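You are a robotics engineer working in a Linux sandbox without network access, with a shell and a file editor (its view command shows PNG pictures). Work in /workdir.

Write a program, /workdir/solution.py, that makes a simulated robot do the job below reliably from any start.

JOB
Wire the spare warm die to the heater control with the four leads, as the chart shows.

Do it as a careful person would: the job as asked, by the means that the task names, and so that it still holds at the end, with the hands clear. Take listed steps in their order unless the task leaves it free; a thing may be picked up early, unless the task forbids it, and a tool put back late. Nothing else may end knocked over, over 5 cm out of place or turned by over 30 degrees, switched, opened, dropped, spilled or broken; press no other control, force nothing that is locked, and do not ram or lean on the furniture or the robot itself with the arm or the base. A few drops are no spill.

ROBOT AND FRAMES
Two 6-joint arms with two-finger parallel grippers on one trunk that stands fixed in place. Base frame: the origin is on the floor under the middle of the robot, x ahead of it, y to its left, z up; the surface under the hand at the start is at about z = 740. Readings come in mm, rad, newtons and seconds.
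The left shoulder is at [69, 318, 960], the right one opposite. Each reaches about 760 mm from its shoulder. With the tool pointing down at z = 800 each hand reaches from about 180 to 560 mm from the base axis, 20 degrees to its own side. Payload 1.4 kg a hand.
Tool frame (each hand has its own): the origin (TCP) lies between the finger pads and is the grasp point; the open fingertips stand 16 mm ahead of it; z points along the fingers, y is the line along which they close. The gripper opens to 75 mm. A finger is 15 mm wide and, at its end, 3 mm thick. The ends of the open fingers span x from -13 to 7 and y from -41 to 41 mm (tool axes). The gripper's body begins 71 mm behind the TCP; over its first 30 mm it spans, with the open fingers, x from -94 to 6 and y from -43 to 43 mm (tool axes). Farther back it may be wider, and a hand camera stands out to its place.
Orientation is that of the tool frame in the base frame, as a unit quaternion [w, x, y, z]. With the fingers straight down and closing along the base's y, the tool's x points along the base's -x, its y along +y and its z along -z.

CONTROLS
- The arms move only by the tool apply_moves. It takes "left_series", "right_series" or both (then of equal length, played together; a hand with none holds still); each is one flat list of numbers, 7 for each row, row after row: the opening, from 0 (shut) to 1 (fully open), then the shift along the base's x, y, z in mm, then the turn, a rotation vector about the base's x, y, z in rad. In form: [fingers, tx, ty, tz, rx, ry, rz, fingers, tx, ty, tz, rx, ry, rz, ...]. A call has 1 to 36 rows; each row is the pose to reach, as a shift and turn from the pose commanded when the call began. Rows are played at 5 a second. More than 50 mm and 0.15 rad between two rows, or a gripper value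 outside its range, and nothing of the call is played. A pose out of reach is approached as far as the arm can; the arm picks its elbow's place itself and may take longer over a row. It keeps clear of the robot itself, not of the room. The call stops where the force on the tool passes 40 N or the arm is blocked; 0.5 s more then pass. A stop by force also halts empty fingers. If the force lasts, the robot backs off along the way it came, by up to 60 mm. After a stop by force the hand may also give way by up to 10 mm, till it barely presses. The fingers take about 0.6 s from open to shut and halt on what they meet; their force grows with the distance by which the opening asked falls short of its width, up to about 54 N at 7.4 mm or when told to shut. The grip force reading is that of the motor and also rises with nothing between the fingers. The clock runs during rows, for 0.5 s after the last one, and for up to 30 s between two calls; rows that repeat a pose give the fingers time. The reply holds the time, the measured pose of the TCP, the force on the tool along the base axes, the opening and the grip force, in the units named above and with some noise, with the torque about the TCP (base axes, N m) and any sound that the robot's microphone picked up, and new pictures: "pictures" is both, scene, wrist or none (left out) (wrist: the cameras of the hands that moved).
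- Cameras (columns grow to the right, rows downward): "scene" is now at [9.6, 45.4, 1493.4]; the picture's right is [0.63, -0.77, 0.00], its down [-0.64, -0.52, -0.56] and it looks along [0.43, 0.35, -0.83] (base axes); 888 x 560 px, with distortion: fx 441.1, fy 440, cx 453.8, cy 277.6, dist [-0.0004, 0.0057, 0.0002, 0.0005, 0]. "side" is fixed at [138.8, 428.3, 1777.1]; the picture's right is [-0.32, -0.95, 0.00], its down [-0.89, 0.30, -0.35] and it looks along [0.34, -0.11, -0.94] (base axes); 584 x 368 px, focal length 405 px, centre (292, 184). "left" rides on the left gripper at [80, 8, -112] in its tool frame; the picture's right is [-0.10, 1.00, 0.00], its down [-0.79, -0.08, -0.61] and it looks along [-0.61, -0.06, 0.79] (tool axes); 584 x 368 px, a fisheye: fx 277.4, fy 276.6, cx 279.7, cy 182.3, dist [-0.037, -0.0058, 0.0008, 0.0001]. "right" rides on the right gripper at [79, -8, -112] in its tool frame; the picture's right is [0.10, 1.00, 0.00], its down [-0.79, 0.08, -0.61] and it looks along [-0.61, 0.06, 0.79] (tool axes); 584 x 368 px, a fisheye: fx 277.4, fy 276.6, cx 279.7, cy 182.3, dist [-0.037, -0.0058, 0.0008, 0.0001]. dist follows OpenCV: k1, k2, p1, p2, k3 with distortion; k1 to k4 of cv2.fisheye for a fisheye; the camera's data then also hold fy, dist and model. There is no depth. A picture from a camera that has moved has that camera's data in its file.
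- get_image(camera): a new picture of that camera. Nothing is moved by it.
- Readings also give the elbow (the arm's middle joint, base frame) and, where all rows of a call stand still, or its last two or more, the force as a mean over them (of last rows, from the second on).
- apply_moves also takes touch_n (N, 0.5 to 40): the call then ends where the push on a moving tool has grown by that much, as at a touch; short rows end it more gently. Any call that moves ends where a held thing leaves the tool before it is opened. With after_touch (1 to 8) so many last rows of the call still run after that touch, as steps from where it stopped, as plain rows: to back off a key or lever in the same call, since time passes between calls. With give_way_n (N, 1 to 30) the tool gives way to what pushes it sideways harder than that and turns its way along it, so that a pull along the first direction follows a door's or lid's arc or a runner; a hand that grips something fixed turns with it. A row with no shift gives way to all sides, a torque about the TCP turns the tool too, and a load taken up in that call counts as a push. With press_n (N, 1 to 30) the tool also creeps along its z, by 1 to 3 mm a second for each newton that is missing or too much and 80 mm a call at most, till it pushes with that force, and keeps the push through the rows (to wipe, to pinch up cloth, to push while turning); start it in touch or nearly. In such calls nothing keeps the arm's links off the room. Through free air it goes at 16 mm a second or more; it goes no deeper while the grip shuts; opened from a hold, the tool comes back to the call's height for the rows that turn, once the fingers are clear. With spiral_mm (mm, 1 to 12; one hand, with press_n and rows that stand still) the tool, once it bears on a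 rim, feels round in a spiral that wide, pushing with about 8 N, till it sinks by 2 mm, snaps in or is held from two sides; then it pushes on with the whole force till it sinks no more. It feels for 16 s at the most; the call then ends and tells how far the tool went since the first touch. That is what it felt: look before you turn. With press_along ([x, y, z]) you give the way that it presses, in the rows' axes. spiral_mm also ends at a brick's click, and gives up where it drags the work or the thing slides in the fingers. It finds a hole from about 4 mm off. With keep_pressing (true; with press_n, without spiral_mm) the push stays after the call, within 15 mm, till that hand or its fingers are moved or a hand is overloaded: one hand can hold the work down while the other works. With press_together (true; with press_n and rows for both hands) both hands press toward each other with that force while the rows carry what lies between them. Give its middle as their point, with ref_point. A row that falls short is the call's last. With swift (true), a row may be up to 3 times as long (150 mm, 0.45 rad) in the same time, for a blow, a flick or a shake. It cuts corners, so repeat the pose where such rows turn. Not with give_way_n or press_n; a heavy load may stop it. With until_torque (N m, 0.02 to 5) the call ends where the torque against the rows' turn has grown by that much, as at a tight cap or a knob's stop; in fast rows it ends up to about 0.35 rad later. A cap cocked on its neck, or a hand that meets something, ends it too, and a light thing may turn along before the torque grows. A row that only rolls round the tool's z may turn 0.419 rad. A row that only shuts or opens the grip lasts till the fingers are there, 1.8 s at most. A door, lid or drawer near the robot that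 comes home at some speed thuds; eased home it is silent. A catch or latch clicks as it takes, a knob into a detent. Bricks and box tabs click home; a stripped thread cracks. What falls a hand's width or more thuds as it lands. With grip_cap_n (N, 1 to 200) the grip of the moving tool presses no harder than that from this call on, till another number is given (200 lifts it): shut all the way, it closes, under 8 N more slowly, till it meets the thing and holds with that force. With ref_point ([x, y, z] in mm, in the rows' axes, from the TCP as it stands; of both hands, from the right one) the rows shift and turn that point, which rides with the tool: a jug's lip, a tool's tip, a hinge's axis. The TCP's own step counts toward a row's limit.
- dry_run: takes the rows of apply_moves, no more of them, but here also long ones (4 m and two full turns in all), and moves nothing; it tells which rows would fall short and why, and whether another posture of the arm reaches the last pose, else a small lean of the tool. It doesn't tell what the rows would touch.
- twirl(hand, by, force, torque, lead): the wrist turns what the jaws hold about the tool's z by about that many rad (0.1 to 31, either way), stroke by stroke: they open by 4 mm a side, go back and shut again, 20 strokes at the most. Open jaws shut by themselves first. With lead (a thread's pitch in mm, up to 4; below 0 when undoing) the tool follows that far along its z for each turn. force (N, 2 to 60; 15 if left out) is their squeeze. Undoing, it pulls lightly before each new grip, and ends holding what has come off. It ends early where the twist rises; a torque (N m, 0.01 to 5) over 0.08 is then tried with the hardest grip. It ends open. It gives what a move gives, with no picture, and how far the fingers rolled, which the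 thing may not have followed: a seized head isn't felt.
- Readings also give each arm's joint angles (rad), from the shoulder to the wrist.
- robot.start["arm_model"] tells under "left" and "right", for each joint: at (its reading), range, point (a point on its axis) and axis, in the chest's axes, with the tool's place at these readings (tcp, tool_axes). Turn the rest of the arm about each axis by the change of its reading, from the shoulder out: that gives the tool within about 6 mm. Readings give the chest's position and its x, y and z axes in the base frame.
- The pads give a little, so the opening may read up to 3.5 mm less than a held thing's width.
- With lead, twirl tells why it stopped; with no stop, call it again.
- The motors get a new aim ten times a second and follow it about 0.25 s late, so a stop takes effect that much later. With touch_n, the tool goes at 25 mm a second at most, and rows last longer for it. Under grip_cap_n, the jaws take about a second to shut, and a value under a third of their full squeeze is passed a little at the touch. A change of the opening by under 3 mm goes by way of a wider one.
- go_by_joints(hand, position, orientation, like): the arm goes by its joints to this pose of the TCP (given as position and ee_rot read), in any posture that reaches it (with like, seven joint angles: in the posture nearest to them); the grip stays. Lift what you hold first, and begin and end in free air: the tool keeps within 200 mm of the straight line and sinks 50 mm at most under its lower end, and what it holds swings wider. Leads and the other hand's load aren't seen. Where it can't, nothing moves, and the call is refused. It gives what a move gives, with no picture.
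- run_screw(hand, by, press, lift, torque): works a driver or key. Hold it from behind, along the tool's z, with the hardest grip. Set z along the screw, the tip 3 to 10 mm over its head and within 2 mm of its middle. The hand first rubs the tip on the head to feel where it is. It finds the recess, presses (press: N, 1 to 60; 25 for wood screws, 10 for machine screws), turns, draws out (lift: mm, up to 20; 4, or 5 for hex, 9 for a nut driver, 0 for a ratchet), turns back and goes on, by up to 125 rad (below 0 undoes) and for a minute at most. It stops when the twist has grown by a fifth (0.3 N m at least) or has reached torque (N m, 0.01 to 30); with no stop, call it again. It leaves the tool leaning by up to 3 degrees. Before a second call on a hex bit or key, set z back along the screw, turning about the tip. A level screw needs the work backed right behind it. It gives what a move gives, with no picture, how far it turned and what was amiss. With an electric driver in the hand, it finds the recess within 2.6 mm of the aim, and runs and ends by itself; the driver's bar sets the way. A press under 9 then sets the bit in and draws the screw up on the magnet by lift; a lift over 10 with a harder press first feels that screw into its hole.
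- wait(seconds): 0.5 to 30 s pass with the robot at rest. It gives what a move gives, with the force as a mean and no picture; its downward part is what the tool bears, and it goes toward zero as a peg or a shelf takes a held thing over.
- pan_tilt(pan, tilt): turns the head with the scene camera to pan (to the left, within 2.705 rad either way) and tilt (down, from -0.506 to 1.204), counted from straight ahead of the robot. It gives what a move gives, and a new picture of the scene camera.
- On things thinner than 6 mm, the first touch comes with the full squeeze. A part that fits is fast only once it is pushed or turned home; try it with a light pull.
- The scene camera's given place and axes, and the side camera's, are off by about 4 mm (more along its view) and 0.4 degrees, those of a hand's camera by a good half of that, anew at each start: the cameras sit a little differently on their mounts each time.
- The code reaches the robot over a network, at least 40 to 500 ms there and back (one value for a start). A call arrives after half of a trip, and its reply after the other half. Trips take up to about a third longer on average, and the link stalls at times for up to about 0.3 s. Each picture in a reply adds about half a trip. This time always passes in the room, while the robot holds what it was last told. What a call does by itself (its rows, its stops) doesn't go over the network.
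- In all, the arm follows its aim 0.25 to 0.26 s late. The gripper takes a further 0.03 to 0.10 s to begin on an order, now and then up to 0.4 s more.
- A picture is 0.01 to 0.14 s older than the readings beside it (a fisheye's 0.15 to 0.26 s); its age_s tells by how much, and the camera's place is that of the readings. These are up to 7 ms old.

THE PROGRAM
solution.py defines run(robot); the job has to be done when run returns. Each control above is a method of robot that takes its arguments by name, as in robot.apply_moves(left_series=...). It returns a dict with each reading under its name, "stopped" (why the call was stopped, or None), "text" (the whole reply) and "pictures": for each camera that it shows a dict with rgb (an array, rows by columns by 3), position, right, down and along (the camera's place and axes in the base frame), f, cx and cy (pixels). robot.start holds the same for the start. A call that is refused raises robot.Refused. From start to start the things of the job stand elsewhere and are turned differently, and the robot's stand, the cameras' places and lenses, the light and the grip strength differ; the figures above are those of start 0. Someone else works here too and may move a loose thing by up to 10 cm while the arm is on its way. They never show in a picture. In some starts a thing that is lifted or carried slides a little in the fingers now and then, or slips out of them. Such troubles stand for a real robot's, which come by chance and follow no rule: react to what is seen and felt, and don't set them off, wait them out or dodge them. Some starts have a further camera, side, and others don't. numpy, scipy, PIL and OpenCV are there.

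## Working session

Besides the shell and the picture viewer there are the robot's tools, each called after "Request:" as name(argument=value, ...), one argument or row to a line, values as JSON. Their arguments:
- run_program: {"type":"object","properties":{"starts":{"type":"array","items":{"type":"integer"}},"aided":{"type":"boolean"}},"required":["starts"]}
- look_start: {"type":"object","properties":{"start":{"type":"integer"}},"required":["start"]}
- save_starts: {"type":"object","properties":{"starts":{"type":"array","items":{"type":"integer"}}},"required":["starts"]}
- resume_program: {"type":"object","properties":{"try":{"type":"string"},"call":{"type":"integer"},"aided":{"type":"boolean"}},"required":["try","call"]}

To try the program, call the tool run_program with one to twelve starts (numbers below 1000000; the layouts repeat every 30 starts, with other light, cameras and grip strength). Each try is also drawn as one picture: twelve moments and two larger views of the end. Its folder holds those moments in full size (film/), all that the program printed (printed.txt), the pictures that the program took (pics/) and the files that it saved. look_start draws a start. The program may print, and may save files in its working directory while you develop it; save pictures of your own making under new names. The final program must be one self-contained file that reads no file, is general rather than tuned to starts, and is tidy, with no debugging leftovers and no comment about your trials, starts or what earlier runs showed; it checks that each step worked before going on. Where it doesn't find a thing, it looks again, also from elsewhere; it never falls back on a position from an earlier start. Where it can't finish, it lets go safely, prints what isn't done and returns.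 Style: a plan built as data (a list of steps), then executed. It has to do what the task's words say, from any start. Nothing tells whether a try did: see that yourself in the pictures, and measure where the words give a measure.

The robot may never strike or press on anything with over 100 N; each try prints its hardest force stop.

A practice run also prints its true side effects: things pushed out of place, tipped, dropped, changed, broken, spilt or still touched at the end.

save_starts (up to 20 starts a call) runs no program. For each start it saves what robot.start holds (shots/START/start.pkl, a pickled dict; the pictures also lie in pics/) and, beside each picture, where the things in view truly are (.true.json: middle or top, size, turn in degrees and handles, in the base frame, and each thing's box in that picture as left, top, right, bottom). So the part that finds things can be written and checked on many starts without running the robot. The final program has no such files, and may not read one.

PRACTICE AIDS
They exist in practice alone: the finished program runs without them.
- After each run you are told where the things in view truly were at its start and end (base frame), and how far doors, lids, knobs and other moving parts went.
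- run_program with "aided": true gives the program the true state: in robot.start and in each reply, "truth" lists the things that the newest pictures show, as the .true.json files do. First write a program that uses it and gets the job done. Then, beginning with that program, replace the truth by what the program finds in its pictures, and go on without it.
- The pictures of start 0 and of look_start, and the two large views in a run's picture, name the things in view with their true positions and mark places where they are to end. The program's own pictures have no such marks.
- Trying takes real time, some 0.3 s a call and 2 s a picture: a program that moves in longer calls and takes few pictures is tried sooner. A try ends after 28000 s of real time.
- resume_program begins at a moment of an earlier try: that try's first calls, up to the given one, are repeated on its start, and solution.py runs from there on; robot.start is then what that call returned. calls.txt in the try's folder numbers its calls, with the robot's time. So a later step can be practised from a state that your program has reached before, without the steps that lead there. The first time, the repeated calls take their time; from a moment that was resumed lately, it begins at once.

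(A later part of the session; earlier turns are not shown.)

```bash
cd /workdir; cat src/b_fronts.py | cut -c1-220; cat src/c_plugs.py
```

```text
# ---------------------------------------------------------------- the box fronts

# Letters as strokes about their middle, at the size of the socket labels.
GLYPHS = {
    "H": [[(-5.3, -7.1), (-5.3, 7.1)], [(5.3, -7.1), (5.3, 7.1)], [(-5.3, 0.2), (5.3, 0.2)]],
    "T": [[(-6, 7), (6, 7)], [(0, 7), (0, -7.1)]],
    "1": [[(-4.6, 4.2), (0, 7.1), (0.4, -7.1)], [(-4.5, -7.1), (4.8, -7.1)]],
    "2": [[(-4.4, 4.5), (-3, 6.5), (-0.3, 7.2), (2.4, 6.3), (3.6, 3.9), (2.5, 1.2), (-3, -3.8), (-4.5, -6.9), (4.2, -6.9)]],
    "A": [[(-6.6, -7.1), (-0.8, 7.1), (0.6, 7.1), (6.4, -7.1)], [(-4.3, -2.9), (4.3, -2.9)]],
    "B": [[(-5.9, 0.3), (1.5, 0.3), (4.2, 1.4), (5.3, 3.9), (4.5, 6.1), (2, 7.1), (-5.9, 7.1), (-5.9, -7.2), (2, -7.2),
           (5, -6.1), (6.2, -3.3), (4.9, -0.8), (1.5, 0.3)]],
    "C": [[(6.1, 4.1), (4, 6.5), (0.5, 7.3), (-3.5, 6.1), (-5.7, 3.1), (-6.2, 0), (-5.7, -3.3), (-3.5, -6.4), (0.5, -7.5),
           (4, -6.7), (6.4, -4.2)]],
    "D": [[(-6, -7.2), (-6, 7.1), (0, 7.1), (3.8, 5.7), (5.9, 2.9), (6.4, 0), (5.8, -3.3), (3.6, -6.1), (0, -7.2), (-6, -7.2)]],
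}
LABEL_HEIGHT = SOCKET_HEIGHT + 22.95
FINE = 2  # pixels per mm in straightened pictures


def letters(text):
    """Each letter of a label with its place to the right of the label's middle."""
    return zip(text, (0,) if len(text) == 1 else (-6.85, 8.2 if text == "T1" else 9.0))


def grid(half_width, half_height, scale):
    """Offsets to the right and upward of the pixels of a patch."""
    nx, ny = round(half_width * scale), round(half_height * scale)
    return np.meshgrid(np.arange(-nx, nx + 1) / scale, np.arange(ny, -ny - 1, -1) / scale)


def ink(text, right, up):
    distance = np.full(right.shape, np.inf)
    for letter, offset in letters(text):
        for stroke in GLYPHS[letter]:
            for (ax, ay), (bx, by) in zip(stroke, stroke[1:]):
                dx, dy, px, py = bx - ax, by - ay, right - offset - ax, up - ay
                along = np.clip((px * dx + py * dy) / (dx * dx + dy * dy), 0, 1)
                distance = np.minimum(distance, np.hypot(px - along * dx, py - along * dy))
    return ramp(distance, 1.8, 1.2)


def front_marks():
    """The landmarks on the fronts: their places in the rig's frame and their looks."""
    marks = []

    def add(y, z, look):
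        marks.append((np.array([0, y, z]), blur(look.astype(np.float32), 0.7 * FINE)))

    for name, y in SOCKETS.items():
        on_die = len(name) == 1
        radius = np.hypot(*grid(*((12.5, 12.5) if on_die else (8, 8)), FINE))
        add(y, SOCKET_HEIGHT, ramp(radius, 3.5, 4) - (0.75 * ramp(radius, 10.2, 10.7) if on_die else 0))
        for letter, offset in letters(name):
            look = ink(letter, *grid(11 if on_die else 7.5, 10.5, FINE))
            add(y - offset, LABEL_HEIGHT, look if on_die else -look)
    right, up = grid(8, 9.5, FINE)
    for side, y in ((1, SOCKETS["T2"] + 29.8), (-1, SOCKETS["T2"] - 22.2)):
        add(y, SOCKET_HEIGHT + 43.4, -ramp(side * right, -0.25, 0.25) * ramp(np.abs(up), 7.25, 6.75))
    return marks


MARKS = front_marks()


def mark_scores(view, camera, rig, reach):
    """For each landmark, how well it matches at each shift within reach of its expected place."""
    scores = []
    for place, look in MARKS:
        right, up = grid(look.shape[1] // 2 / FINE + reach, look.shape[0] // 2 / FINE + reach, FINE)
        pixels = view.project(carry(rig, place - right[..., None] * Y + up[..., None] * Z), camera)
        scores.append(likeness(sample(view.grey, pixels), look, 1.5))
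    return scores


def peak(score):
    """The best value of a score map and its offset from the middle in pixels (right, up); None on the rim."""
    row, col = np.unravel_index(score.argmax(), score.shape)
    if row in (0, score.shape[0] - 1) or col in (0, score.shape[1] - 1):
        return 0.0, None
    fine = [(line[0] - line[2]) / (2 * (line[0] - 2 * line[1] + line[2]) - 1e-9)
            for line in (score[row, col - 1:col + 2], score[row - 1:row + 2, col])]
    return score[row, col], np.array([col + fine[0] - score.shape[1] // 2, score.shape[0] // 2 - row - fine[1]])


def match_fronts(view, rig, pivot, spread, reach):
    """The camera's pose fitted to the landmarks, and the matches (points, pixels); None if too few.

    The pose may differ from view.pose by a shift and a turn about pivot, of about spread (mm, rad).
    """
    about = pose(pivot)

    def camera_at(step):
        return about @ small_pose(step) @ inverse(about) @ view.pose

    camera = view.pose
    if reach > 5:
        best = 0
        for roll in (0, -3 * DEG, 3 * DEG):
            trial = camera_at(np.r_[0, 0, 0, rig[:3, 0] * roll])
            votes = sum(cv2.dilate(ramp(score, 0.55, 0.9), np.ones((9, 9))) for score in mark_scores(view, trial, rig, reach))
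            value, offset = peak(blur(votes, 3))
            if value > best:
                best, camera = value, shifted(trial, rig[:3, :3] @ (Y * offset[0] - Z * offset[1]) / FINE)
    start = np.r_[carry(camera @ inverse(view.pose), pivot) - pivot, turn_vector(camera @ inverse(view.pose))]
    for window, slack in ((5, 2.0), (4, 0.7), (2.5, 0.3)):
        points, pixels = [], []
        for (place, _), score in zip(MARKS, mark_scores(view, camera, rig, window)):
            value, offset = peak(score)
            if value > 0.72:
                points.append(carry(rig, place))
                pixels.append(view.project(carry(rig, place - (Y * offset[0] - Z * offset[1]) / FINE), camera))
        if len(points) < 4:
            return None
        points, pixels = np.array(points), np.array(pixels)
        start = robust_fit(lambda step: (view.project(points, camera_at(step)) - pixels).ravel() / slack, np.repeat(spread, 3), start)
        camera = camera_at(start)
    good = np.linalg.norm(view.project(points, camera) - pixels, axis=1) < 0.9
    return (camera, points[good], pixels[good]) if good.sum() >= 4 else None


# ---------------------------------------------------------------- plugs

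CORNERS = np.array(list(itertools.product((-1, 1), repeat=3))) * (BODY - ROUNDING)


def outline_edges(view, tint, plug, reach):
    """Points round the plug's outline: place in the plug, outward normal, pixel of the colour's edge."""
    corners = view.project(carry(plug, CORNERS))
    scale = view.focal[0] / np.linalg.norm(plug[:3, 3] - view.pose[:3, 3])
    hull = cv2.convexHull(corners.astype(np.float32), returnPoints=False).ravel()
    boot = view.project(carry(plug, np.outer(-BODY[0] - np.linspace(0, BOOT + 12, 12), X)))
    steps = np.arange(-reach - 2.5, reach + 2.51, 0.5)
    found = []
    for a, b in zip(hull, np.roll(hull, -1)):
        side = corners[b] - corners[a]
        length = np.linalg.norm(side)
        normal = np.array([side[1], -side[0]]) / max(length, 1e-6)
        normal *= np.sign(normal @ (corners[a] - corners.mean(axis=0)))
        count = int(length / 2)
        for share in (np.arange(count) + 0.5) / max(count, 1):
            rim = corners[a] + share * side + normal * ROUNDING * scale
            if np.linalg.norm(boot - rim, axis=1).min() < 4.2 * scale:
                continue
            line = sample(tint, (rim + steps[:, None] * normal)[None])[0]
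            inside, outside = line[:-10], line[10:]
            fall = (line[3:-7] - line[7:-3]) * (outside < 0.5 * inside) * (inside > 8)
            best = np.argmax(fall * np.exp(-0.5 * (steps[5:-5] / reach) ** 2))
            if fall[best] > 3:
                slope = np.maximum(-np.diff(line[best + 1:best + 10]), 0) ** 2
                edge = slope @ (steps[best + 1:best + 9] + 0.25) / slope.sum()
                found.append((CORNERS[a] + share * (CORNERS[b] - CORNERS[a]), normal, rim + edge * normal))
            else:
                found.append(None)
    seen = [item for item in found if item]
    return [np.array(column) for column in zip(*seen)], len(found)


def fit_plug(view, colour, guess, spread, reaches=(5, 3, 2, 1.5)):
    """The plug's pose fitted to its outline, and the share of the outline that agrees.

    spread tells how far guess may be off: along and about the plug's own axes.
    """
    tint, step, share = view.tint(colour), np.zeros(6), 0.0
    for reach in reaches:
        edges, total = outline_edges(view, tint, guess @ small_pose(step), reach)
        if not edges or len(edges[0]) < 6:
            return guess, 0.0
        places, normals, pixels = edges

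        def misses(change):
            points = carry(guess @ small_pose(change), places)
            rounding = ROUNDING * view.focal[0] / np.linalg.norm(points - view.pose[:3, 3], axis=1)
            return ((pixels - view.project(points)) * normals).sum(axis=1) - rounding

        step = robust_fit(lambda change: misses(change) / (0.35 * reach), spread, step)
        share = (np.abs(misses(step)) < 1.0).sum() / total
    return guess @ small_pose(step), share


# Points round a plug, seen from above, with their outward normals.
RIM = np.array([(x, y * 7, 0, 0, y, 0) for x in (-10, -5, 0, 5, 10) for y in (-1, 1)]
               + [(x * 14, y, 0, x, 0, 0) for x in (-1, 1) for y in (-4.5, -3.5, 3.5, 4.5)], float)
STUBS = np.array([[(-26 - run * np.cos(bend), run * np.sin(bend), -1 - run / 8) for run in (5, 10, 15, 20)]
                  for bend in np.linspace(-0.6, 0.6, 7)])


def search_plug(view, colour, centre, reach, yaws):
    """The best fitting pose of a plug that lies on the bench near centre, and its score (good from 0.7)."""
    paint = view.paint(colour)

    def best_of(centre, offsets, yaws):
        places = centre + np.array([(x, y, 0) for x in offsets for y in offsets])
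        best = -np.inf, None
        for yaw in yaws:
            def painted(points):
                return sample(paint, view.project(places[:, None] + points.reshape(-1, 3) @ turn(Z * yaw).T))

            sight = turn(Z * -yaw) @ (centre - view.pose[:3, 3])
            upward = np.outer(np.sign(RIM[:, 3:] @ sight), Z)
            inside = painted(RIM[:, :3] - 2.5 * RIM[:, 3:] + 4.5 * upward)
            outside = painted(RIM[:, :3] + 2.5 * RIM[:, 3:] + 8.5 * upward)
            behind, ahead = (painted(STUBS * (way, 1, 1)).reshape(len(places), len(STUBS), -1).mean(axis=2).max(axis=1) for way in (1, -1))
            scores = (inside - outside).mean(axis=1) + 0.3 * (behind - ahead)
            if scores.max() > best[0]:
                best = scores.max(), flat_pose(*places[scores.argmax()], yaw)
        return best

    _, plug = best_of(np.r_[centre[:2], BENCH + BODY[2]], np.arange(-reach, reach + 1, 2.5), yaws)
    score, plug = best_of(plug[:3, 3], np.arange(-3, 3.1, 1), yaw_of(plug) + np.arange(-12, 13, 3) * DEG)
    return plug, score
```

```bash
cd /workdir; cat src/d_survey.py; cat src/e_kin.py
```

```text
# ---------------------------------------------------------------- the view from above

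def bench_map(view, image, height, centre, half_size, scale, yaw=0.0):
    """image straightened onto a level plane, up being along yaw; and the place of each pixel."""
    right, up = grid(*half_size, scale)
    points = carry(flat_pose(*centre[:2], BENCH + height, yaw), np.stack([up, -right, 0 * up], axis=-1))
    return sample(image, view.project(points)), points


def top_looks(scale):
    """The looks of the two box tops: each with its middle in the rig's frame."""
    right, up = grid(BOX_SIZE[1] / 2 - 3, BOX_SIZE[0] / 2 - 3, scale)
    depth = up + BOX_SIZE[0] / 2
    for side, height in BOX_HEIGHTS.items():
        middle = side * BOX_MIDDLE
        look = sum(ink(name, right - middle + y, depth - 16) for name, y in SOCKETS.items() if side * y > 0)
        if side > 0:
            look = -look - (0.5 + 0.5 * np.cos(right * 2 * np.pi / 10.05)) * (np.abs(right) < 73) * (np.abs(depth - 61) < 22)
        else:
            look = look + 0.25 * (np.abs(right) < 60) * (depth > 32)
        yield np.array([BOX_SIZE[0] / 2, middle, height]), blur(look.astype(np.float32), 1.2 * scale)


def find_rig(view):
    """The rig's frame from the looks of the box tops, and how well they match."""
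    scale, half = 0.5, np.array([350.0, 350.0])
    looks = list(top_looks(scale))

    def search(centre, half, yaws):
        best = 0.0, pose(centre)
        for yaw in yaws:
            total = 0
            for (middle, look), weight in zip(looks, (0.6, 0.4)):
                margin = np.array(look.shape[::-1]) // 2 / scale
                image, _ = bench_map(view, view.grey, middle[2], centre + turn(Z * yaw) @ middle, half + margin, scale, yaw)
                total = total + weight * likeness(image, look, 8)
            value, offset = peak(total)
            if value > best[0] and offset is not None:
                best = value, flat_pose(*(centre + turn(Z * yaw) @ (X * offset[1] - Y * offset[0]) / scale)[:2], BENCH, yaw)
        return best

    value, rig = search(np.array([500.0, 250.0, 0.0]), half, np.arange(-75, 91, 3) * DEG)
    value, rig = search(rig[:3, 3], half / 25, yaw_of(rig) + np.arange(-3, 3.1, 0.5) * DEG)
    return rig, value


def box_distance(points, boxes):
    """The distance of each point from the nearest of some boxes (low corner, high corner); negative inside."""
    boxes = np.asarray(boxes, float)
    beyond = np.maximum(boxes[:, 0] - points[..., None, :], points[..., None, :] - boxes[:, 1])
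    return (np.linalg.norm(np.maximum(beyond, 0), axis=-1) + np.minimum(beyond.max(axis=-1), 0)).min(axis=-1)


def hidden(view, rig, points):
    """Which points of the bench lie behind the boxes or the chart, as the camera sees it."""
    eye, points = carry(inverse(rig), view.pose[:3, 3]), carry(inverse(rig), points)
    covered = np.zeros(points.shape[:-1], bool)
    for box in np.array(RIG_BOXES[:3] + [CHART_BOX]):
        shares = (box[:, None, None] - eye) / (points - eye + 1e-9)
        covered |= shares.min(axis=0).max(axis=-1) < np.minimum(shares.max(axis=0).min(axis=-1), 1)
    return covered


def cable_points(paint, points, scale, spacing):
    """Places along the middle of the cable in a straightened map, and the cable's yaw at each."""
    smooth, radius = blur(paint, 1.5 * scale), round(9 * scale)
    free = np.pad(np.ones((len(paint) - 2 * radius, paint.shape[1] - 2 * radius), np.uint8), radius)
    rows, cols = np.nonzero(smooth > 0.3)
    disc = np.hypot(*grid(radius, radius, 1)) <= radius
    found = []
    for index in np.argsort(-smooth[rows, cols]):
        row, col = rows[index], cols[index]
        if free[row, col]:
            cv2.circle(free, (int(col), int(row)), round(spacing * scale), 0, -1)
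            window = np.s_[row - radius:row + radius + 1, col - radius:col + radius + 1]
            near, weights = points[window][disc][:, :2], paint[window][disc] ** 2 + 1e-6
            spreads, axes = np.linalg.eigh(np.cov(near.T, aweights=weights))
            if spreads[0] < 0.4 * spreads[1]:
                across = axes[:, 0] @ (np.average(near, axis=0, weights=weights) - points[row, col, :2])
                found.append((*(points[row, col, :2] + across * axes[:, 0]), np.arctan2(axes[1, 1], axes[0, 1])))
    return np.reshape(found, (-1, 3))


class Lead:
    """What a picture shows of a lead on the bench: its loose plugs, and (x, y, yaw) along its cable."""

    def __init__(self, view, colour, paint, points, scale):
        thick = blur(paint, 5 * scale)
        tops = np.argwhere((thick > 0.55) & (thick == cv2.dilate(thick, np.ones((round(30 * scale),) * 2))))
        found = [search_plug(view, colour, points[row, col], 7.5, np.arange(0, 360, 15) * DEG) for row, col in tops[:12]]
        self.plugs = []
        for plug, score in sorted(found, key=lambda item: -item[1]):
            if score > 0.65 and all(np.linalg.norm(plug[:2, 3] - other[:2, 3]) > 20 for other in self.plugs):
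                self.plugs.append(plug)
        self.cable = cable_points(paint, points, scale, 9)
        for plug in self.plugs:
            self.cable = self.cable[np.linalg.norm(self.cable[:, :2] - plug[:2, 3], axis=1) > 24]


def find_leads(view, rig):
    scale, leads = 0.5, {}
    area = carry(rig, (-45, 0, 0)), (585, 275), scale, yaw_of(rig)
    _, points = bench_map(view, view.grey, 4, *area)
    seen = ~hidden(view, rig, points)
    for colour in PIN:
        leads[colour] = Lead(view, colour, bench_map(view, view.paint(colour), 4, *area)[0] * seen, points, scale)
    return leads


# ---------------------------------------------------------------- the arm's build

# Each link: the shift to its joint and that joint's axis. Then the shift to the TCP.
LINKS = [((0, 0, 0), Z), ((20, 0, 0), Y), ((0, 0, 264), Y), ((-60, 0, 245), Y), ((0, 0, 74), X), ((0, 0, 0), Z)]
TOOL_OFFSET = np.array([44.0, 0.0, 166.3])
HAND_MIDDLE = np.array([-35.0, 0.0, -100.0])
FULL_OPENING = 75.0
JOINT_RANGES = np.array([(-2.55, 2.55), (-1.53, 2.05), (0.55, 3.05), (-1.53, 1.53), (-1.53, 1.53), (-2.05, 2.05)])
JOINT_STIFFNESS = np.array([80e3, 80e3, 80e3, 10e3, 10e3, 10e3])  # N mm per rad
JOINT_SAG = np.array([0, 15, 18, 58, 58, 0]) * 1e-6  # unread give in rad per mm of the hand's lever


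def tool_pose(place, yaw, pitch, roll=0.0):
    """Fingers down, then leant to point along yaw by pitch, then rolled about that level direction."""
    return pose(place, turn(Z * yaw) @ turn(X * roll) @ turn(Y * (np.pi - pitch)))


def chain(shoulder, joints):
    """The frames of the six joints and of the tool."""
    frames = [pose(shoulder)]
    for (shift, axis), angle in zip(LINKS, joints):
        frames.append(frames[-1] @ pose(shift, turn(axis * angle)))
    return frames[1:] + [frames[-1] @ pose(TOOL_OFFSET)]


def solve_joints(shoulder, tool):
    """The joint angles for a tool pose, with the elbow up; the arm is stretched if it falls short."""
    wrist = carry(tool, -TOOL_OFFSET) - shoulder
    azimuth = np.arctan2(wrist[1], wrist[0])
    axes = turn(Z * -azimuth) @ tool[:3, :3]
    lean = np.arctan2(axes[0, 2], axes[2, 2])
    out = np.hypot(wrist[0], wrist[1]) - LINKS[1][0][0] - LINKS[4][0][2] * np.sin(lean)
    up = wrist[2] - LINKS[4][0][2] * np.cos(lean)
    upper, (back, _, along) = LINKS[2][0][2], LINKS[3][0]
    fore = np.hypot(back, along)
    bend = np.arccos(np.clip((out * out + up * up - upper * upper - fore * fore) / (2 * upper * fore), -1, 1))
    lift = np.arctan2(out, up) - np.arctan2(fore * np.sin(bend), upper + fore * np.cos(bend))
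    elbow = bend - np.arctan2(back, along)
    return np.array([azimuth, lift, elbow, wrap(lean - lift - elbow), -np.arcsin(np.clip(axes[1, 2], -1, 1)), np.arctan2(axes[1, 0], axes[1, 1])])


def joint_room(joints):
    return min((joints - JOINT_RANGES[:, 0]).min(), (JOINT_RANGES[:, 1] - joints).min())


def hand_points(opening):
    """Points on the skin of fingers, gripper and hand camera, in the tool's frame."""
    points = []
    for z, front, thick in ((16, -4, 3), (4, -15, 7), (-8, -26, 11), (-20, -37, 15), (-33, -49, 20), (-47, -86, 25)):
        points += itertools.product(np.linspace(front, 6.5, 2 + int(-front / 30)), (-opening / 2 - thick, opening / 2 + thick), (z,))
    points += itertools.product(np.linspace(-94, 6, 4), (-43, 0, 43), (-71, -101))
    points += itertools.product((-84, -4), (-40, 40), (-140, -180, -220))
    points += itertools.product((70, 89, 108), (-23, 0, 23), (-103, -123, -143))
    return np.array(points, float)
```

```bash
cd /workdir; cat src/f_arm.py; cat src/g_cell.py
```

```text
# ---------------------------------------------------------------- moving

class Setback(Exception):
    """A step did not work out; the text says why."""


class Arm:
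    """One arm, moved in true poses: the errors of its joints and camera mount are learnt from pictures."""

    # How far off they may be: the joints' zeros, the arm's foot, and the shift and turn of the camera's mount.
    ERROR_SPREAD = np.r_[np.array([1, 0.7, 0.7, 2.5, 2.5, 3]) * DEG, 20, 20, 8, [2.5] * 3, [0.3 * DEG] * 3]

    def __init__(self, robot, side):
        self.robot, self.side = robot, side
        self.shoulder = np.array([60.0, 300.0 if side == "left" else -300.0, 960.0])
        self.errors, self.sightings = np.zeros(len(self.ERROR_SPREAD)), []
        self.take(robot.start)
        self.aim, self.opening = self.reading, self.width

    def take(self, reply):
        w, *axis = reply[f"{self.side}_ee_rot"]
        self.reading = pose(reply[f"{self.side}_position"], Rotation.from_quat([*axis, w]).as_matrix())
        self.width = reply[f"{self.side}_grip_width"]

    def joints(self, tool):
        return solve_joints(self.shoulder, tool)

    def tool_at(self, joints):
        return chain(self.shoulder, joints)[-1]

    def swings(self, joints, point):
        """How a point of the tool moves as each joint turns."""
        frames = chain(self.shoulder, joints)
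        axes = np.array([frame[:3, :3] @ axis for frame, (_, axis) in zip(frames, LINKS)])
        return np.cross(axes, carry(frames[-1], point) - [frame[:3, 3] for frame in frames[:-1]])

    def joint_errors(self, joints, errors):
        return errors[:6] - JOINT_SAG * self.swings(joints, HAND_MIDDLE)[:, 2]

    def corrected(self, reading, errors):
        joints = self.joints(reading)
        tool = self.tool_at(joints + self.joint_errors(joints, errors)) @ inverse(self.tool_at(joints)) @ reading
        return shifted(tool, errors[6:9])

    def camera(self, view, errors):
        return self.corrected(view.reading, errors) @ view.mount @ small_pose(errors[9:])

    def learn(self, view, points, pixels):
        """Refit the errors to all landmarks seen so far."""
        self.sightings.append((view, points, pixels))

        def misses(errors):
            return np.concatenate([(seen.project(known, self.camera(seen, errors)) - found).ravel() for seen, known, found in self.sightings])

        for slack in (10, 1.5) if len(self.sightings) < 4 else (1.5,):
            self.errors = robust_fit(lambda errors: misses(errors) / slack, self.ERROR_SPREAD, self.errors)

    @property
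    def tool(self):
        return self.corrected(self.reading, self.errors)

    def read_joints(self, tool):
        """The joints' readings at a true pose."""
        joints = self.joints(shifted(tool, -self.errors[6:9]))
        return joints - self.joint_errors(joints, self.errors)

    def order(self, tool, force=(0, 0, 0)):
        """The pose to command so that the soft arm gets to a true pose and pushes there with force."""
        joints = self.read_joints(tool)
        return self.tool_at(joints + self.swings(joints, np.zeros(3)) @ force / JOINT_STIFFNESS)

    def play(self, orders, opening=None, step=35.0, hold=1, touching=False, look=False):
        """Go through commanded poses in short rows. Gives the last reply."""
        if opening is not None:
            self.opening = opening
        poses = [self.aim]
        for goal in orders:
            begin = poses[-1]
            shift, twist = difference(goal, begin)
            count = int(max(np.linalg.norm(shift) / step, np.linalg.norm(twist) / 0.11)) + 1
            poses += [pose(begin[:3, 3] + shift * k / count, turn(twist * k / count) @ begin[:3, :3]) for k in range(1, count + 1)]
        poses = poses[1:] + poses[-1:] * hold
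        while poses:
            batch, poses = poses[:20], poses[20:]
            rows = [np.r_[(min(self.opening / FULL_OPENING, 1), *difference(goal, self.aim))] for goal in batch]
            options = {"pictures": "wrist"} if look and not poses else {}
            reply = self.robot.apply_moves(**{f"{self.side}_series": np.ravel(rows).tolist()}, **options)
            self.take(reply)
            self.aim = batch[-1]
            if reply["stopped"]:
                self.aim = self.reading
                return reply
        if not touching:
            shift, twist = difference(self.reading, self.aim)
            self.aim = pose(self.aim[:3, 3] + 0.7 * shift, turn(0.7 * twist) @ self.aim[:3, :3])
        return reply

    def view(self, reply=None):
        """What the hand's camera sees, from its true pose."""
        pictures = reply["pictures"] if reply and self.side in reply["pictures"] else self.robot.get_image(camera=self.side)["pictures"]
        view = View(pictures[self.side])
        view.reading, view.mount = self.reading, inverse(self.reading) @ view.pose
        view.pose = self.camera(view, self.errors)
        return view

    def sweep(self, begin, end):
        """Poses from about begin to about end, with all joints turning evenly and within their ranges."""
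        first, last = (np.clip(self.read_joints(tool), *(JOINT_RANGES + (0.06, -0.06)).T) for tool in (begin, end))
        count = int(np.abs(last - first).max() / 0.1) + 2
        return [self.corrected(self.tool_at(joints), self.errors) for joints in np.linspace(first, last, count)]

    def settle(self, goal, tolerance, look=False, tries=4):
        """Go straight to a true pose, and correct until it is met."""
        for _ in range(tries):
            reply = self.play([self.order(goal)], step=15, look=look)
            if look or np.linalg.norm(self.tool[:3, 3] - goal[:3, 3]) < tolerance:
                break
        return reply


# ---------------------------------------------------------------- the workplace

ROBOT_BOXES = [((-200, -415, 700), (152, 415, 852)), ((10, 250, 850), (110, 350, 1010)), ((10, -350, 850), (110, -250, 1010))]
PLUG_PITCH = 37 * DEG
PLUG_AHEAD = 9.0  # a gripped plug's middle lies this far ahead of the TCP


class Grip:
    """A way to take a plug, or the cable, from the bench. The target's x is the way the hand leans."""

    def __init__(self, colour, target, pitch, roll, on_plug, backward=False):
        self.colour, self.target, self.pitch, self.roll = colour, target, pitch, roll
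        self.on_plug, self.backward = on_plug, backward
        self.opening = 28.0 if on_plug else 18.0

    def tool(self, lift=0.0):
        tool = tool_pose((0, 0, 0), yaw_of(self.target), self.pitch, self.roll)
        ahead = PLUG_AHEAD if self.on_plug else 12 * np.sin(self.pitch)
        up = self.target[:3, :3] @ turn(X * self.roll) @ Z
        tool[:3, 3] = np.r_[self.target[:2, 3], BENCH + (7 if self.on_plug else 2.5)] - ahead * self.target[:3, 0]
        lowest = carry(tool, hand_points(self.opening)[:4])[:, 2].min()
        return shifted(tool, up * (BENCH - lowest) / up[2] + Z * lift)


class Cell:
    """The working arm and what it knows of the bench."""

    def __init__(self, robot):
        self.robot = robot
        self.arms = [Arm(robot, side) for side in ("left", "right")]
        self.rig, self.leads, self.seated = None, {}, {}

    def clearance(self, tool, opening, load=np.zeros((0, 3))):
        """The least distance of the hand, and of points that it carries, from the rig, the chart and the robot."""
        points = carry(tool, np.vstack([hand_points(opening), load]))
        plugs = [((-55, SOCKETS[name] - 9, 20), (0, SOCKETS[name] + 9, SOCKET_HEIGHT + 9)) for name in self.seated]
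        return min(box_distance(carry(inverse(self.rig), points), RIG_BOXES + [CHART_BOX] + plugs).min(), box_distance(points, ROBOT_BOXES).min())

    def within_reach(self, tool, room=0.1):
        return joint_room(self.arm.read_joints(tool)) > room

    def rest_pose(self, arm, azimuth=1.9):
        return arm.tool_at(np.array([azimuth * np.sign(arm.shoulder[1]), -0.25, 1.85, 1.3, 0, 0]))

    def travel(self, goal, load=np.zeros((0, 3)), height=95.0, **options):
        """Go to goal: up, across with the joints turning evenly, and down."""
        arm, routes = self.arm, []
        opening = max(arm.width, options.get("opening", 0))
        for lift in (0, 30, 70, 120, 180):
            ends = [shifted(end, Z * max(0, BENCH + height + lift - end[2, 3])) for end in (arm.tool, goal)]
            route = arm.sweep(*ends)
            margin = min(min(self.clearance(tool, opening, load), tool[2, 3] - BENCH - height + 30) for tool in route)
            routes.append((min(margin, 15) - lift / 100, route))
            if margin >= 15:
                break
        reply = arm.play([arm.order(tool) for tool in max(routes, key=lambda item: item[0])[1] + [goal]], **options)
        if reply["stopped"] or np.linalg.norm(arm.tool[:3, 3] - goal[:3, 3]) > 15:
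            raise Setback("the arm did not get where it was sent")
        return reply

    def park(self):
        self.travel(self.rest_pose(self.arm), height=150)

    def survey(self):
        self.park()
        self.leads = find_leads(View(self.robot.get_image(camera="scene")["pictures"]["scene"]), self.rig)

    def find_bench(self):
        for arm in self.arms:
            arm.play([arm.order(tool) for tool in arm.sweep(shifted(arm.tool, Z * max(0, 990 - arm.tool[2, 3])), self.rest_pose(arm))], opening=20)
        aim = np.array([500.0, 250.0, BENCH])
        for _ in range(2):
            view = View(self.robot.pan_tilt(pan=float(np.arctan2(aim[1], aim[0])), tilt=0.95)["pictures"]["scene"])
            self.rig, match = find_rig(view)
            aim = carry(self.rig, (-60, 0, 0))
        print("rig", self.rig[:2, 3], yaw_of(self.rig) / DEG, match)
        SPY.note("rig", self.rig)

    def calibrate(self):
        """Look at the fronts from several poses to learn the arm's errors."""
        arm = self.arm
        stands = [(-120, -60, 130, 0, 30, 0), (-90, -150, 90, 0, 38, 15), (-110, 60, 90, -70, 35, 0), (-90, 110, 80, 0, 38, -15),
                  (-190, 0, 110, 0, 15, 0), (-110, -80, 90, 70, 35, 0), (-170, -120, 90, 45, 20, 20), (-170, 60, 90, -45, 20, -20),
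                  (-80, 0, 80, 0, 38, 0), (-150, -200, 90, 20, 40, 0)]
        for *place, yaw, pitch, roll in stands:
            tool = self.rig @ tool_pose(place, yaw * DEG, pitch * DEG, roll * DEG)
            if self.within_reach(tool) and self.clearance(tool, 20) > 35:
                view = arm.view(self.travel(tool, look=True, height=110))
                known = len(arm.sightings) > 1
                match = match_fronts(view, self.rig, arm.tool[:3, 3], (5, 1.5 * DEG) if known else (15, 4 * DEG), 12 if known else 36)
                if match:
                    print("  calib", len(match[1]), np.abs(view.project(match[1]) - match[2]).mean())
                    arm.learn(view, *match[1:])
        print("errors", arm.errors[:6] / DEG, arm.errors[6:12], arm.errors[12:] / DEG)
        if len(arm.sightings) < 3:
            raise Setback("the sockets were not seen by the hand's camera")

    # ------------------------------------------------------------ picking up

    def find_target(self, view, grip, reach):
        """The grip's target as this picture shows it."""
        place, yaw = grip.target[:3, 3], yaw_of(grip.target)
        if grip.on_plug:
            flip = np.pi * grip.backward
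            plug, score = search_plug(view, grip.colour, place, reach, yaw + flip + np.arange(-30, 31, 10) * DEG)
            plug, share = fit_plug(view, grip.colour, plug, np.r_[4, 3, 0.7, 2 * DEG, 2 * DEG, 6 * DEG])
            print("     seen", plug[:3, 3] - place, wrap(yaw_of(plug) + flip - yaw) / DEG, round(score, 2), round(share, 2))
            if score > 0.55 and share > 0.4:
                return flat_pose(*plug[:3, 3], yaw_of(plug) + flip)
        else:
            paint, points = bench_map(view, view.paint(grip.colour), 2.5, place, (reach + 12, reach + 12), 1, yaw)
            cable = cable_points(paint, points, 1, 3)
            if len(cable):
                x, y, along = cable[np.linalg.norm(cable[:, :2] - place[:2], axis=1).argmin()]
                print("     seen", x - place[0], y - place[1], wrap(2 * (along - yaw)) / 2 / DEG)
                return flat_pose(x, y, BENCH + 2.5, yaw + wrap(2 * (along - yaw)) / 2)
        raise Setback(f"the {grip.colour} lead is not where it was")

    def take(self, grip):
        """Close the fingers on the grip's target."""
        arm = self.arm
        reply = self.travel(grip.tool(45), opening=grip.opening, look=True)
        grip.target = self.find_target(arm.view(reply), grip, 20)
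        reply = arm.settle(grip.tool(19), 2.0, look=True)
        grip.target = self.find_target(arm.view(reply), grip, 8)
        arm.settle(grip.tool(16 if grip.on_plug else 8), 1.2)
        arm.play([arm.order(grip.tool(-1), -Z * 2)], step=8, touching=True)
        print("     down", carry(inverse(grip.tool()), arm.tool[:3, 3]) @ (inverse(grip.target) @ grip.tool())[:3, :3].T)
        reply = arm.play([arm.aim], opening=0, hold=4, touching=True, look=True)
        print("     shut", arm.width)
        return arm.view(reply)
```

```bash
cd /workdir; cat dev/mk.sh dev/harness.py dev/tools.py dev/x2.py; cat runs/013_start13/printed.txt | cut -c1-250
```

```text
#!/bin/bash
# mk.sh [experiment.py]: build solution.py with the dev harness
cd /workdir; cat src/*.py $1 dev/harness.py > solution.py; python3 -m py_compile solution.py && echo built

# ================= dev harness
import pickle as _pickle, time as _time, traceback as _tb
np.set_printoptions(precision=1, suppress=True, linewidth=170)
class _Spy:
    def __init__(s, robot):
        s._r = robot; s.start = robot.start; s.Refused = robot.Refused; s.n = 0; s.truth = robot.start.get('truth'); s.t = 0
        s.f = open('log.pkl', 'wb'); s.note('start', robot.start)
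    def note(s, tag, data):
        _pickle.dump((s.n, tag, data), s.f); s.f.flush()
    def __getattr__(s, name):
        def call(**kw):
            r = getattr(s._r, name)(**kw); s.n += 1; s.t = r.get('time_s', s.t)
            if r.get('truth'): s.truth = r['truth']
            s.note(name, (kw, r))
            if r.get('stopped'): print('   !! stopped', s.n, r['stopped'])
            for line in r['text'].split('\n'):
                if 'heard' in line or 'short' in line or 'left the' in line: print('   ..', s.n, line[:200])
            return r
        return call
_run = run
def run(robot):
    global SPY
    SPY = _Spy(robot)
    try: _run(SPY)
    except Exception: print(_tb.format_exc()); raise
    finally: print('calls', SPY.n, 'time', SPY.t, 'cpu %.0f' % _time.process_time())
import glob, json, pickle, sys, os
import numpy as np, cv2
np.set_printoptions(precision=2, suppress=True, linewidth=170)
def lib(*parts):
    fs=sorted(glob.glob('/workdir/src/*.py'))
    if parts: fs=[f for f in fs if os.path.basename(f)[0] in parts]
    src=''.join(open(f).read() for f in fs); open('/workdir/tmp/sol_lib.py','w').write(src)
    sys.path.insert(0,'/workdir/tmp'); import sol_lib; return sol_lib
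def start(s): return pickle.load(open(f'/workdir/shots/{s}/start.pkl','rb'))
def truth_of(s):
    th={}
    for f in glob.glob(f'/workdir/shots/{s}/pics/*.true.json'):
        for t in json.load(open(f))['things']: th[(t['name'],tuple(t['centre']))]=t
    return list(th.values())
def true_plugs(S,things):
    """colour -> list of body poses (flat), from the truth"""
    out={}
    for c in S.PIN:
        lead=[t for t in things if t['name']==c+' lead']; out[c]=[]
        for t in things:
            if t['name']==c+' plug' and lead:
                p=np.array(t['centre']); e=np.array(lead[0]['corners']); e=e[np.argmin(np.linalg.norm(e-p,axis=1))]
                d=p-e; d[2]=0; d/=np.linalg.norm(d)+1e-9; p=p+d*(1 if S.PIN[c]==10 else -9)
                out[c].append(S.flat_pose(*p,np.arctan2(d[1],d[0])))
    return out
def draw_plug(S,im,view,plug,colour,k=1,off=(0,0),c=(0,255,255)):
    import itertools
    P=S.carry(plug,np.array(list(itertools.product((-1,1),repeat=3)))*S.BODY); uv=(view.project(P)-off+.5)*k-.5
    for i in range(8):
        for b in (1,2,4):
            if i&b==0: cv2.line(im,tuple((uv[i]*16).astype(int)),tuple((uv[i|b]*16).astype(int)),c,1,cv2.LINE_AA,4)
    uv=(view.project(S.carry(plug,[[14,0,0],[14+S.PIN[colour],0,0],[-14,0,0],[-26,0,0]]))-off+.5)*k-.5
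    for a in (0,2): cv2.line(im,tuple((uv[a]*16).astype(int)),tuple((uv[a+1]*16).astype(int)),(255,0,255),1,cv2.LINE_AA,4)
def crop_plug(S,view,plug,colour,r=40,k=4,more=()):
    u,v=view.project(plug[:3,3]).round().astype(int)
    im=cv2.getRectSubPix(view.rgb,(2*r+1,2*r+1),(float(u),float(v)))[:,:,::-1]; im=cv2.resize(im,None,fx=k,fy=k,interpolation=cv2.INTER_CUBIC)
    draw_plug(S,im,view,plug,colour,k,(u-r,v-r))
    for m in more: draw_plug(S,im,view,m,colour,k,(u-r,v-r),(255,255,255))
    return im[::-1,::-1].copy() if view.fisheye else im
def sheet(ims,cols,name='/workdir/tmp/a.png'):
    ims=list(ims)
    while len(ims)%cols: ims.append(ims[0]*0)
    cv2.imwrite(name,np.vstack([np.hstack(ims[i:i+cols]) for i in range(0,len(ims),cols)]))
def label(im,t,y=14): cv2.putText(im,t,(3,y),0,.45,(0,255,255),1,cv2.LINE_AA); return im
def entries(run):
    f=open(glob.glob(f'/workdir/runs/{run}/log.pkl')[0],'rb')
    while True:
        try: yield pickle.load(f)
        except EOFError: return
class Fake:
    def __init__(s,start): s.start=start
def tplug(colour,near):
    t=[t for t in SPY.truth if t['name']==colour+' plug']
    if not t: return None
    t=min(t,key=lambda t:np.linalg.norm(np.array(t['centre'])-near)); return t['centre'],t['tilt']
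def run(robot):
    c=Cell(robot); c.find_bench(); c.calibrate(); c.survey(); arm=c.arm
    SPY.note('state',(c.rig,arm.errors,arm.aim))
    for colour,socket,side in (('blue','T2',1),('blue','B',-1)):
        plug=max(c.leads[colour].plugs,key=lambda p:side*p[1,3])
        g=Grip(colour,plug,PLUG_PITCH,0,True); v=c.take(g)
        T=arm.tool; guess=T@pose((inverse(T)@g.target)[:3,3]*[1,0,1],turn(Y*(np.pi-PLUG_PITCH)).T)
        P,sh=fit_plug(v,colour,guess,np.r_[4,2,.7,.5*DEG,.7*DEG,.5*DEG]); held=inverse(T)@P
        print('held',P[:3,3],held[:3,3],sh,tplug(colour,P[:3,3]))
        seat=lambda d:c.rig@pose((d-PIN[colour]-14,SOCKETS[socket],45))
        r=c.travel(seat(-20)@inverse(held),look=True); trim=np.eye(4)
        for d in (-12,-5):
            v=arm.view(r); m=match_fronts(v,c.rig,arm.tool[:3,3],(2,.3*DEG),5); trim=m[0]@inverse(v.pose)
            F,sh=fit_plug(v,colour,arm.tool@held,np.r_[4,2,2,.5*DEG,2*DEG,.5*DEG]); D=inverse(arm.tool@held)@F
            print('  trim',carry(trim,arm.tool[:3,3])-arm.tool[:3,3],turn_vector(trim)/DEG,len(m[1]),'refit',D[:3,3],turn_vector(D)/DEG,sh,'est',carry(trim@arm.tool@held,[9,0,0]),tplug(colour,F[:3,3]))
            r=arm.settle(inverse(trim)@seat(d)@inverse(held),1,look=d==-12)
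        tip=lambda:carry(inverse(seat(0))@trim@arm.tool@held,[14+PIN[colour],0,0])-[14+PIN[colour],0,0]
        goal=lambda d:inverse(trim)@seat(d)@inverse(held)
        print('  tip',tip()); f=0
        for i in range(16):
            before=tip()[0]; d=min(before+8,PIN[colour]+2)
            r=arm.play([arm.order(goal(d),c.rig[:3,0]*f)],step=6,touching=True,look=i in(0,2))
            print('   push',f,tip(),difference(arm.tool,goal(d))[1]/DEG,r['left_contact_force'],tplug(colour,arm.tool[:3,3]))
            if 'snap' in r['text'] or f>14: break
            if tip()[0]-before<2: f+=2.5
        d=tip()[0]
        for f in (0,-5,0):
            r=arm.play([arm.order(goal(d),c.rig[:3,0]*f)],step=12,touching=True); print('   pull',f,tip(),tplug(colour,arm.tool[:3,3]))
        arm.play([arm.aim],opening=28,hold=2); arm.play([arm.order(arm.tool@pose((0,0,-35)))],look=True); c.seated[socket]=colour
        c.survey()
    # cable handling
    for colour,s,side in (('red',60,1),('orange',150,-1)):
        L=c.leads[colour]; plug=max(L.plugs,key=lambda p:side*p[1,3]); i=np.abs(np.linalg.norm(L.cable[:,:2]-plug[:2,3],axis=1)-s).argmin(); x,y,a=L.cable[i]
        a=yaw_of(plug)+wrap(2*(a-yaw_of(plug)))/2
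        g=Grip(colour,flat_pose(x,y,742.5,a),20*DEG,0,False); c.take(g)
        arm.play([arm.order(g.tool(50))],look=True); robot.get_image(camera='scene')
        g.target=flat_pose(x,y,742.5,0); arm.play([arm.order(t) for t in arm.sweep(arm.tool,g.tool(50))],look=True); robot.get_image(camera='scene')
        g.target=flat_pose(x-40,y,742.5,0); arm.play([arm.order(g.tool(2))],look=True)
        arm.play([arm.aim],opening=20,hold=2); arm.play([arm.order(g.tool(40))],look=True); c.survey()
    T=tool_pose((330,300,900),0,35*DEG); c.travel(T)
    for z in (770,793,805,815,825,835):
        lo,hi=260,340
        for k in range(5):
            x=(lo+hi)/2; g=tool_pose((x,250,z),0,35*DEG); t=robot._r.dry_run(left_series=np.r_[(.2,*difference(g,arm.aim))].tolist())['text']
            if 'short' in t: lo=x
            else: hi=x
        print('platform',z,hi)
rig [545.5 340.6] 0.0 0.77158374
  calib 21 12.31671207949132
  calib 20 0.5031212031320234
  calib 12 1.2382969172834624
  calib 17 1.6426160371822547
  calib 9 0.525535063633626
  calib 12 1.1570174071359485
  calib 8 0.4927107860517346
  calib 15 0.9569076628077937
  calib 20 0.576114095279241
  calib 19 0.25121580254156284
errors [-0.1 -0.   0.5 -1.5 -0.4 -2.8] [ 3.4 11.9  8.6 -0.3  0.2 -2. ] [-0.2  0.1  0.1]
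     seen [1.8 4.3 0.3] 1.2512651393355338 1.27 1.0
     seen [-0.7  0.9  0.2] -0.05443251053728395 1.05 1.0
     down [-1.4  0.6  4.3]
     shut 13.1
held [358.7 624.  749.2] [ 0.9 -1.2 13.8] 0.8571428571428571 ([355.0, 618.0, 747.0], 90)
Traceback (most recent call last):
  File "solution.py", line 879, in run
    try: _run(SPY)
         ~~~~^^^^^
  File "solution.py", line 820, in run
    v=arm.view(r); m=match_fronts(v,c.rig,arm.tool[:3,3],(2,.3*DEG),5); trim=m[0]@inverse(v.pose)
                                                                             ~^^^
TypeError: 'NoneType' object is not subscriptable

calls 31 time 92.5 cpu 7
Traceback (most recent call last):
  File "solution.py", line 879, in run
    try: _run(SPY)
         ~~~~^^^^^
  File "solution.py", line 820, in run
    v=arm.view(r); m=match_fronts(v,c.rig,arm.tool[:3,3],(2,.3*DEG),5); trim=m[0]@inverse(v.pose)
                                                                             ~^^^
TypeError: 'NoneType' object is not subscriptable
```

View /workdir/runs/013_start13/pics/043_left.png

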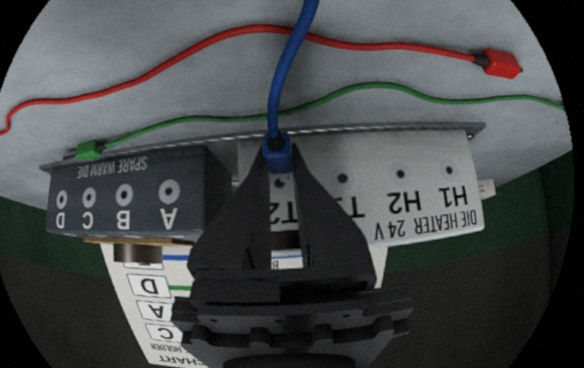

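```bash
cd /workdir; cat runs/013_start13/calls.txt | cut -c1-150 | tail -22; ls runs/013_start13/pics | grep png | tr '\n' ' '; cat shots/13/pics/*scene*.true.json | head -c 3000
```

```text
10 32.0 s apply_moves
11 33.5 s apply_moves
12 37.9 s apply_moves
13 40.4 s apply_moves
14 45.2 s apply_moves
15 48.4 s apply_moves
16 53.3 s apply_moves
17 55.4 s apply_moves
18 59.6 s apply_moves
19 63.2 s apply_moves
20 68.2 s apply_moves
21 71.3 s apply_moves
22 71.5 s get_image
23 76.7 s apply_moves
24 78.1 s apply_moves
25 79.6 s apply_moves
26 80.8 s apply_moves
27 81.9 s apply_moves
28 83.6 s apply_moves
29 85.4 s apply_moves
30 90.2 s apply_moves
31 92.5 s apply_moves
000_left.png 000_right.png 000_scene.png 000_side.png 007_scene.png 008_scene.png 011_left.png 012_left.png 015_left.png 016_left.png 018_left.png 019_left.png 021_left.png 024_left.png 025_left.png 027_left.png 031_scene.png 034_left.png 035_left.png 040_left.png 043_left.png {"time_s": 0.0, "things": [{"name": "red lead", "centre": [437.0, 281.0, 743.0], "corners": [[438.0, 498.0, 747.0], [438.0, 64.0, 747.0], [438.0, 64.0, 747.0], [438.0, 498.0, 747.0]], "top_z": 747.0, "box": [343, 216, 521, 286]}, {"name": "red plug", "centre": [438.0, 521.0, 747.0], "size": [14.0, 14.0, 50.0], "yaw": 128.0, "tilt": 90, "foot_top_z": [740.0, 754.0], "box": [325, 208, 345, 218]}, {"name": "red plug", "centre": [438.0, 41.0, 747.0], "size": [14.0, 14.0, 50.0], "yaw": -137.0, "tilt": 90, "foot_top_z": [740.0, 754.0], "box": [521, 283, 544, 296]}, {"name": "orange lead", "centre": [314.0, 273.0, 743.0], "corners": [[293.0, 57.0, 747.0], [293.0, 57.0, 747.0], [335.0, 489.0, 747.0], [335.0, 489.0, 747.0]], "top_z": 747.0, "box": [321, 252, 499, 348]}, {"name": "orange plug", "centre": [338.0, 511.0, 747.0], "size": [14.0, 14.0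, 50.0], "yaw": 111.0, "tilt": 90, "foot_top_z": [740.0, 754.0], "box": [304, 241, 323, 253]}, {"name": "orange plug", "centre": [291.0, 34.0, 747.0], "size": [14.0, 14.0, 50.0], "yaw": -135.0, "tilt": 90, "foot_top_z": [740.0, 754.0], "box": [498, 345, 522, 360]}, {"name": "green lead", "centre": [494.0, 444.0, 743.0], "corners": [[475.0, 660.0, 747.0], [512.0, 228.0, 747.0], [512.0, 228.0, 747.0], [475.0, 660.0, 747.0]], "top_z": 747.0, "box": [294, 182, 463, 233]}, {"name": "green plug", "centre": [472.0, 693.0, 747.0], "size": [14.0, 14.0, 70.0], "yaw": 83.0, "tilt": 90, "foot_top_z": [740.0, 754.0], "box": [269, 174, 295, 185]}, {"name": "green plug", "centre": [515.0, 195.0, 747.0], "size": [14.0, 14.0, 70.0], "yaw": -80.0, "tilt": 90, "foot_top_z": [740.0, 754.0], "box": [463, 230, 493, 242]}, {"name": "blue lead", "centre": [370.0, 368.0, 743.0], "corners": [[357.0, 585.0, 747.0], [381.0, 152.0, 747.0], [381.0, 152.0, 747.0], [357.0, 585.0, 747.0]], "top_z": 747.0, "box": [291, 229, 471, 292]}, {"name": "blue plug", "centre": [355.0, 618.0, 747.0], "size": [14.0, 14.0, 70.0], "yaw": 71.0, "tilt": 90, "foot_top_z": [740.0, 754.0], "box": [264, 219, 292, 231]}, {"name": "blue plug", "centre": [383.0, 119.0, 747.0], "size": [14.0, 14.0, 70.0], "yaw": -68.0, "tilt": 90, "foot_top_z": [740.0, 754.0], "box": [471, 290, 504, 304]}]}
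```

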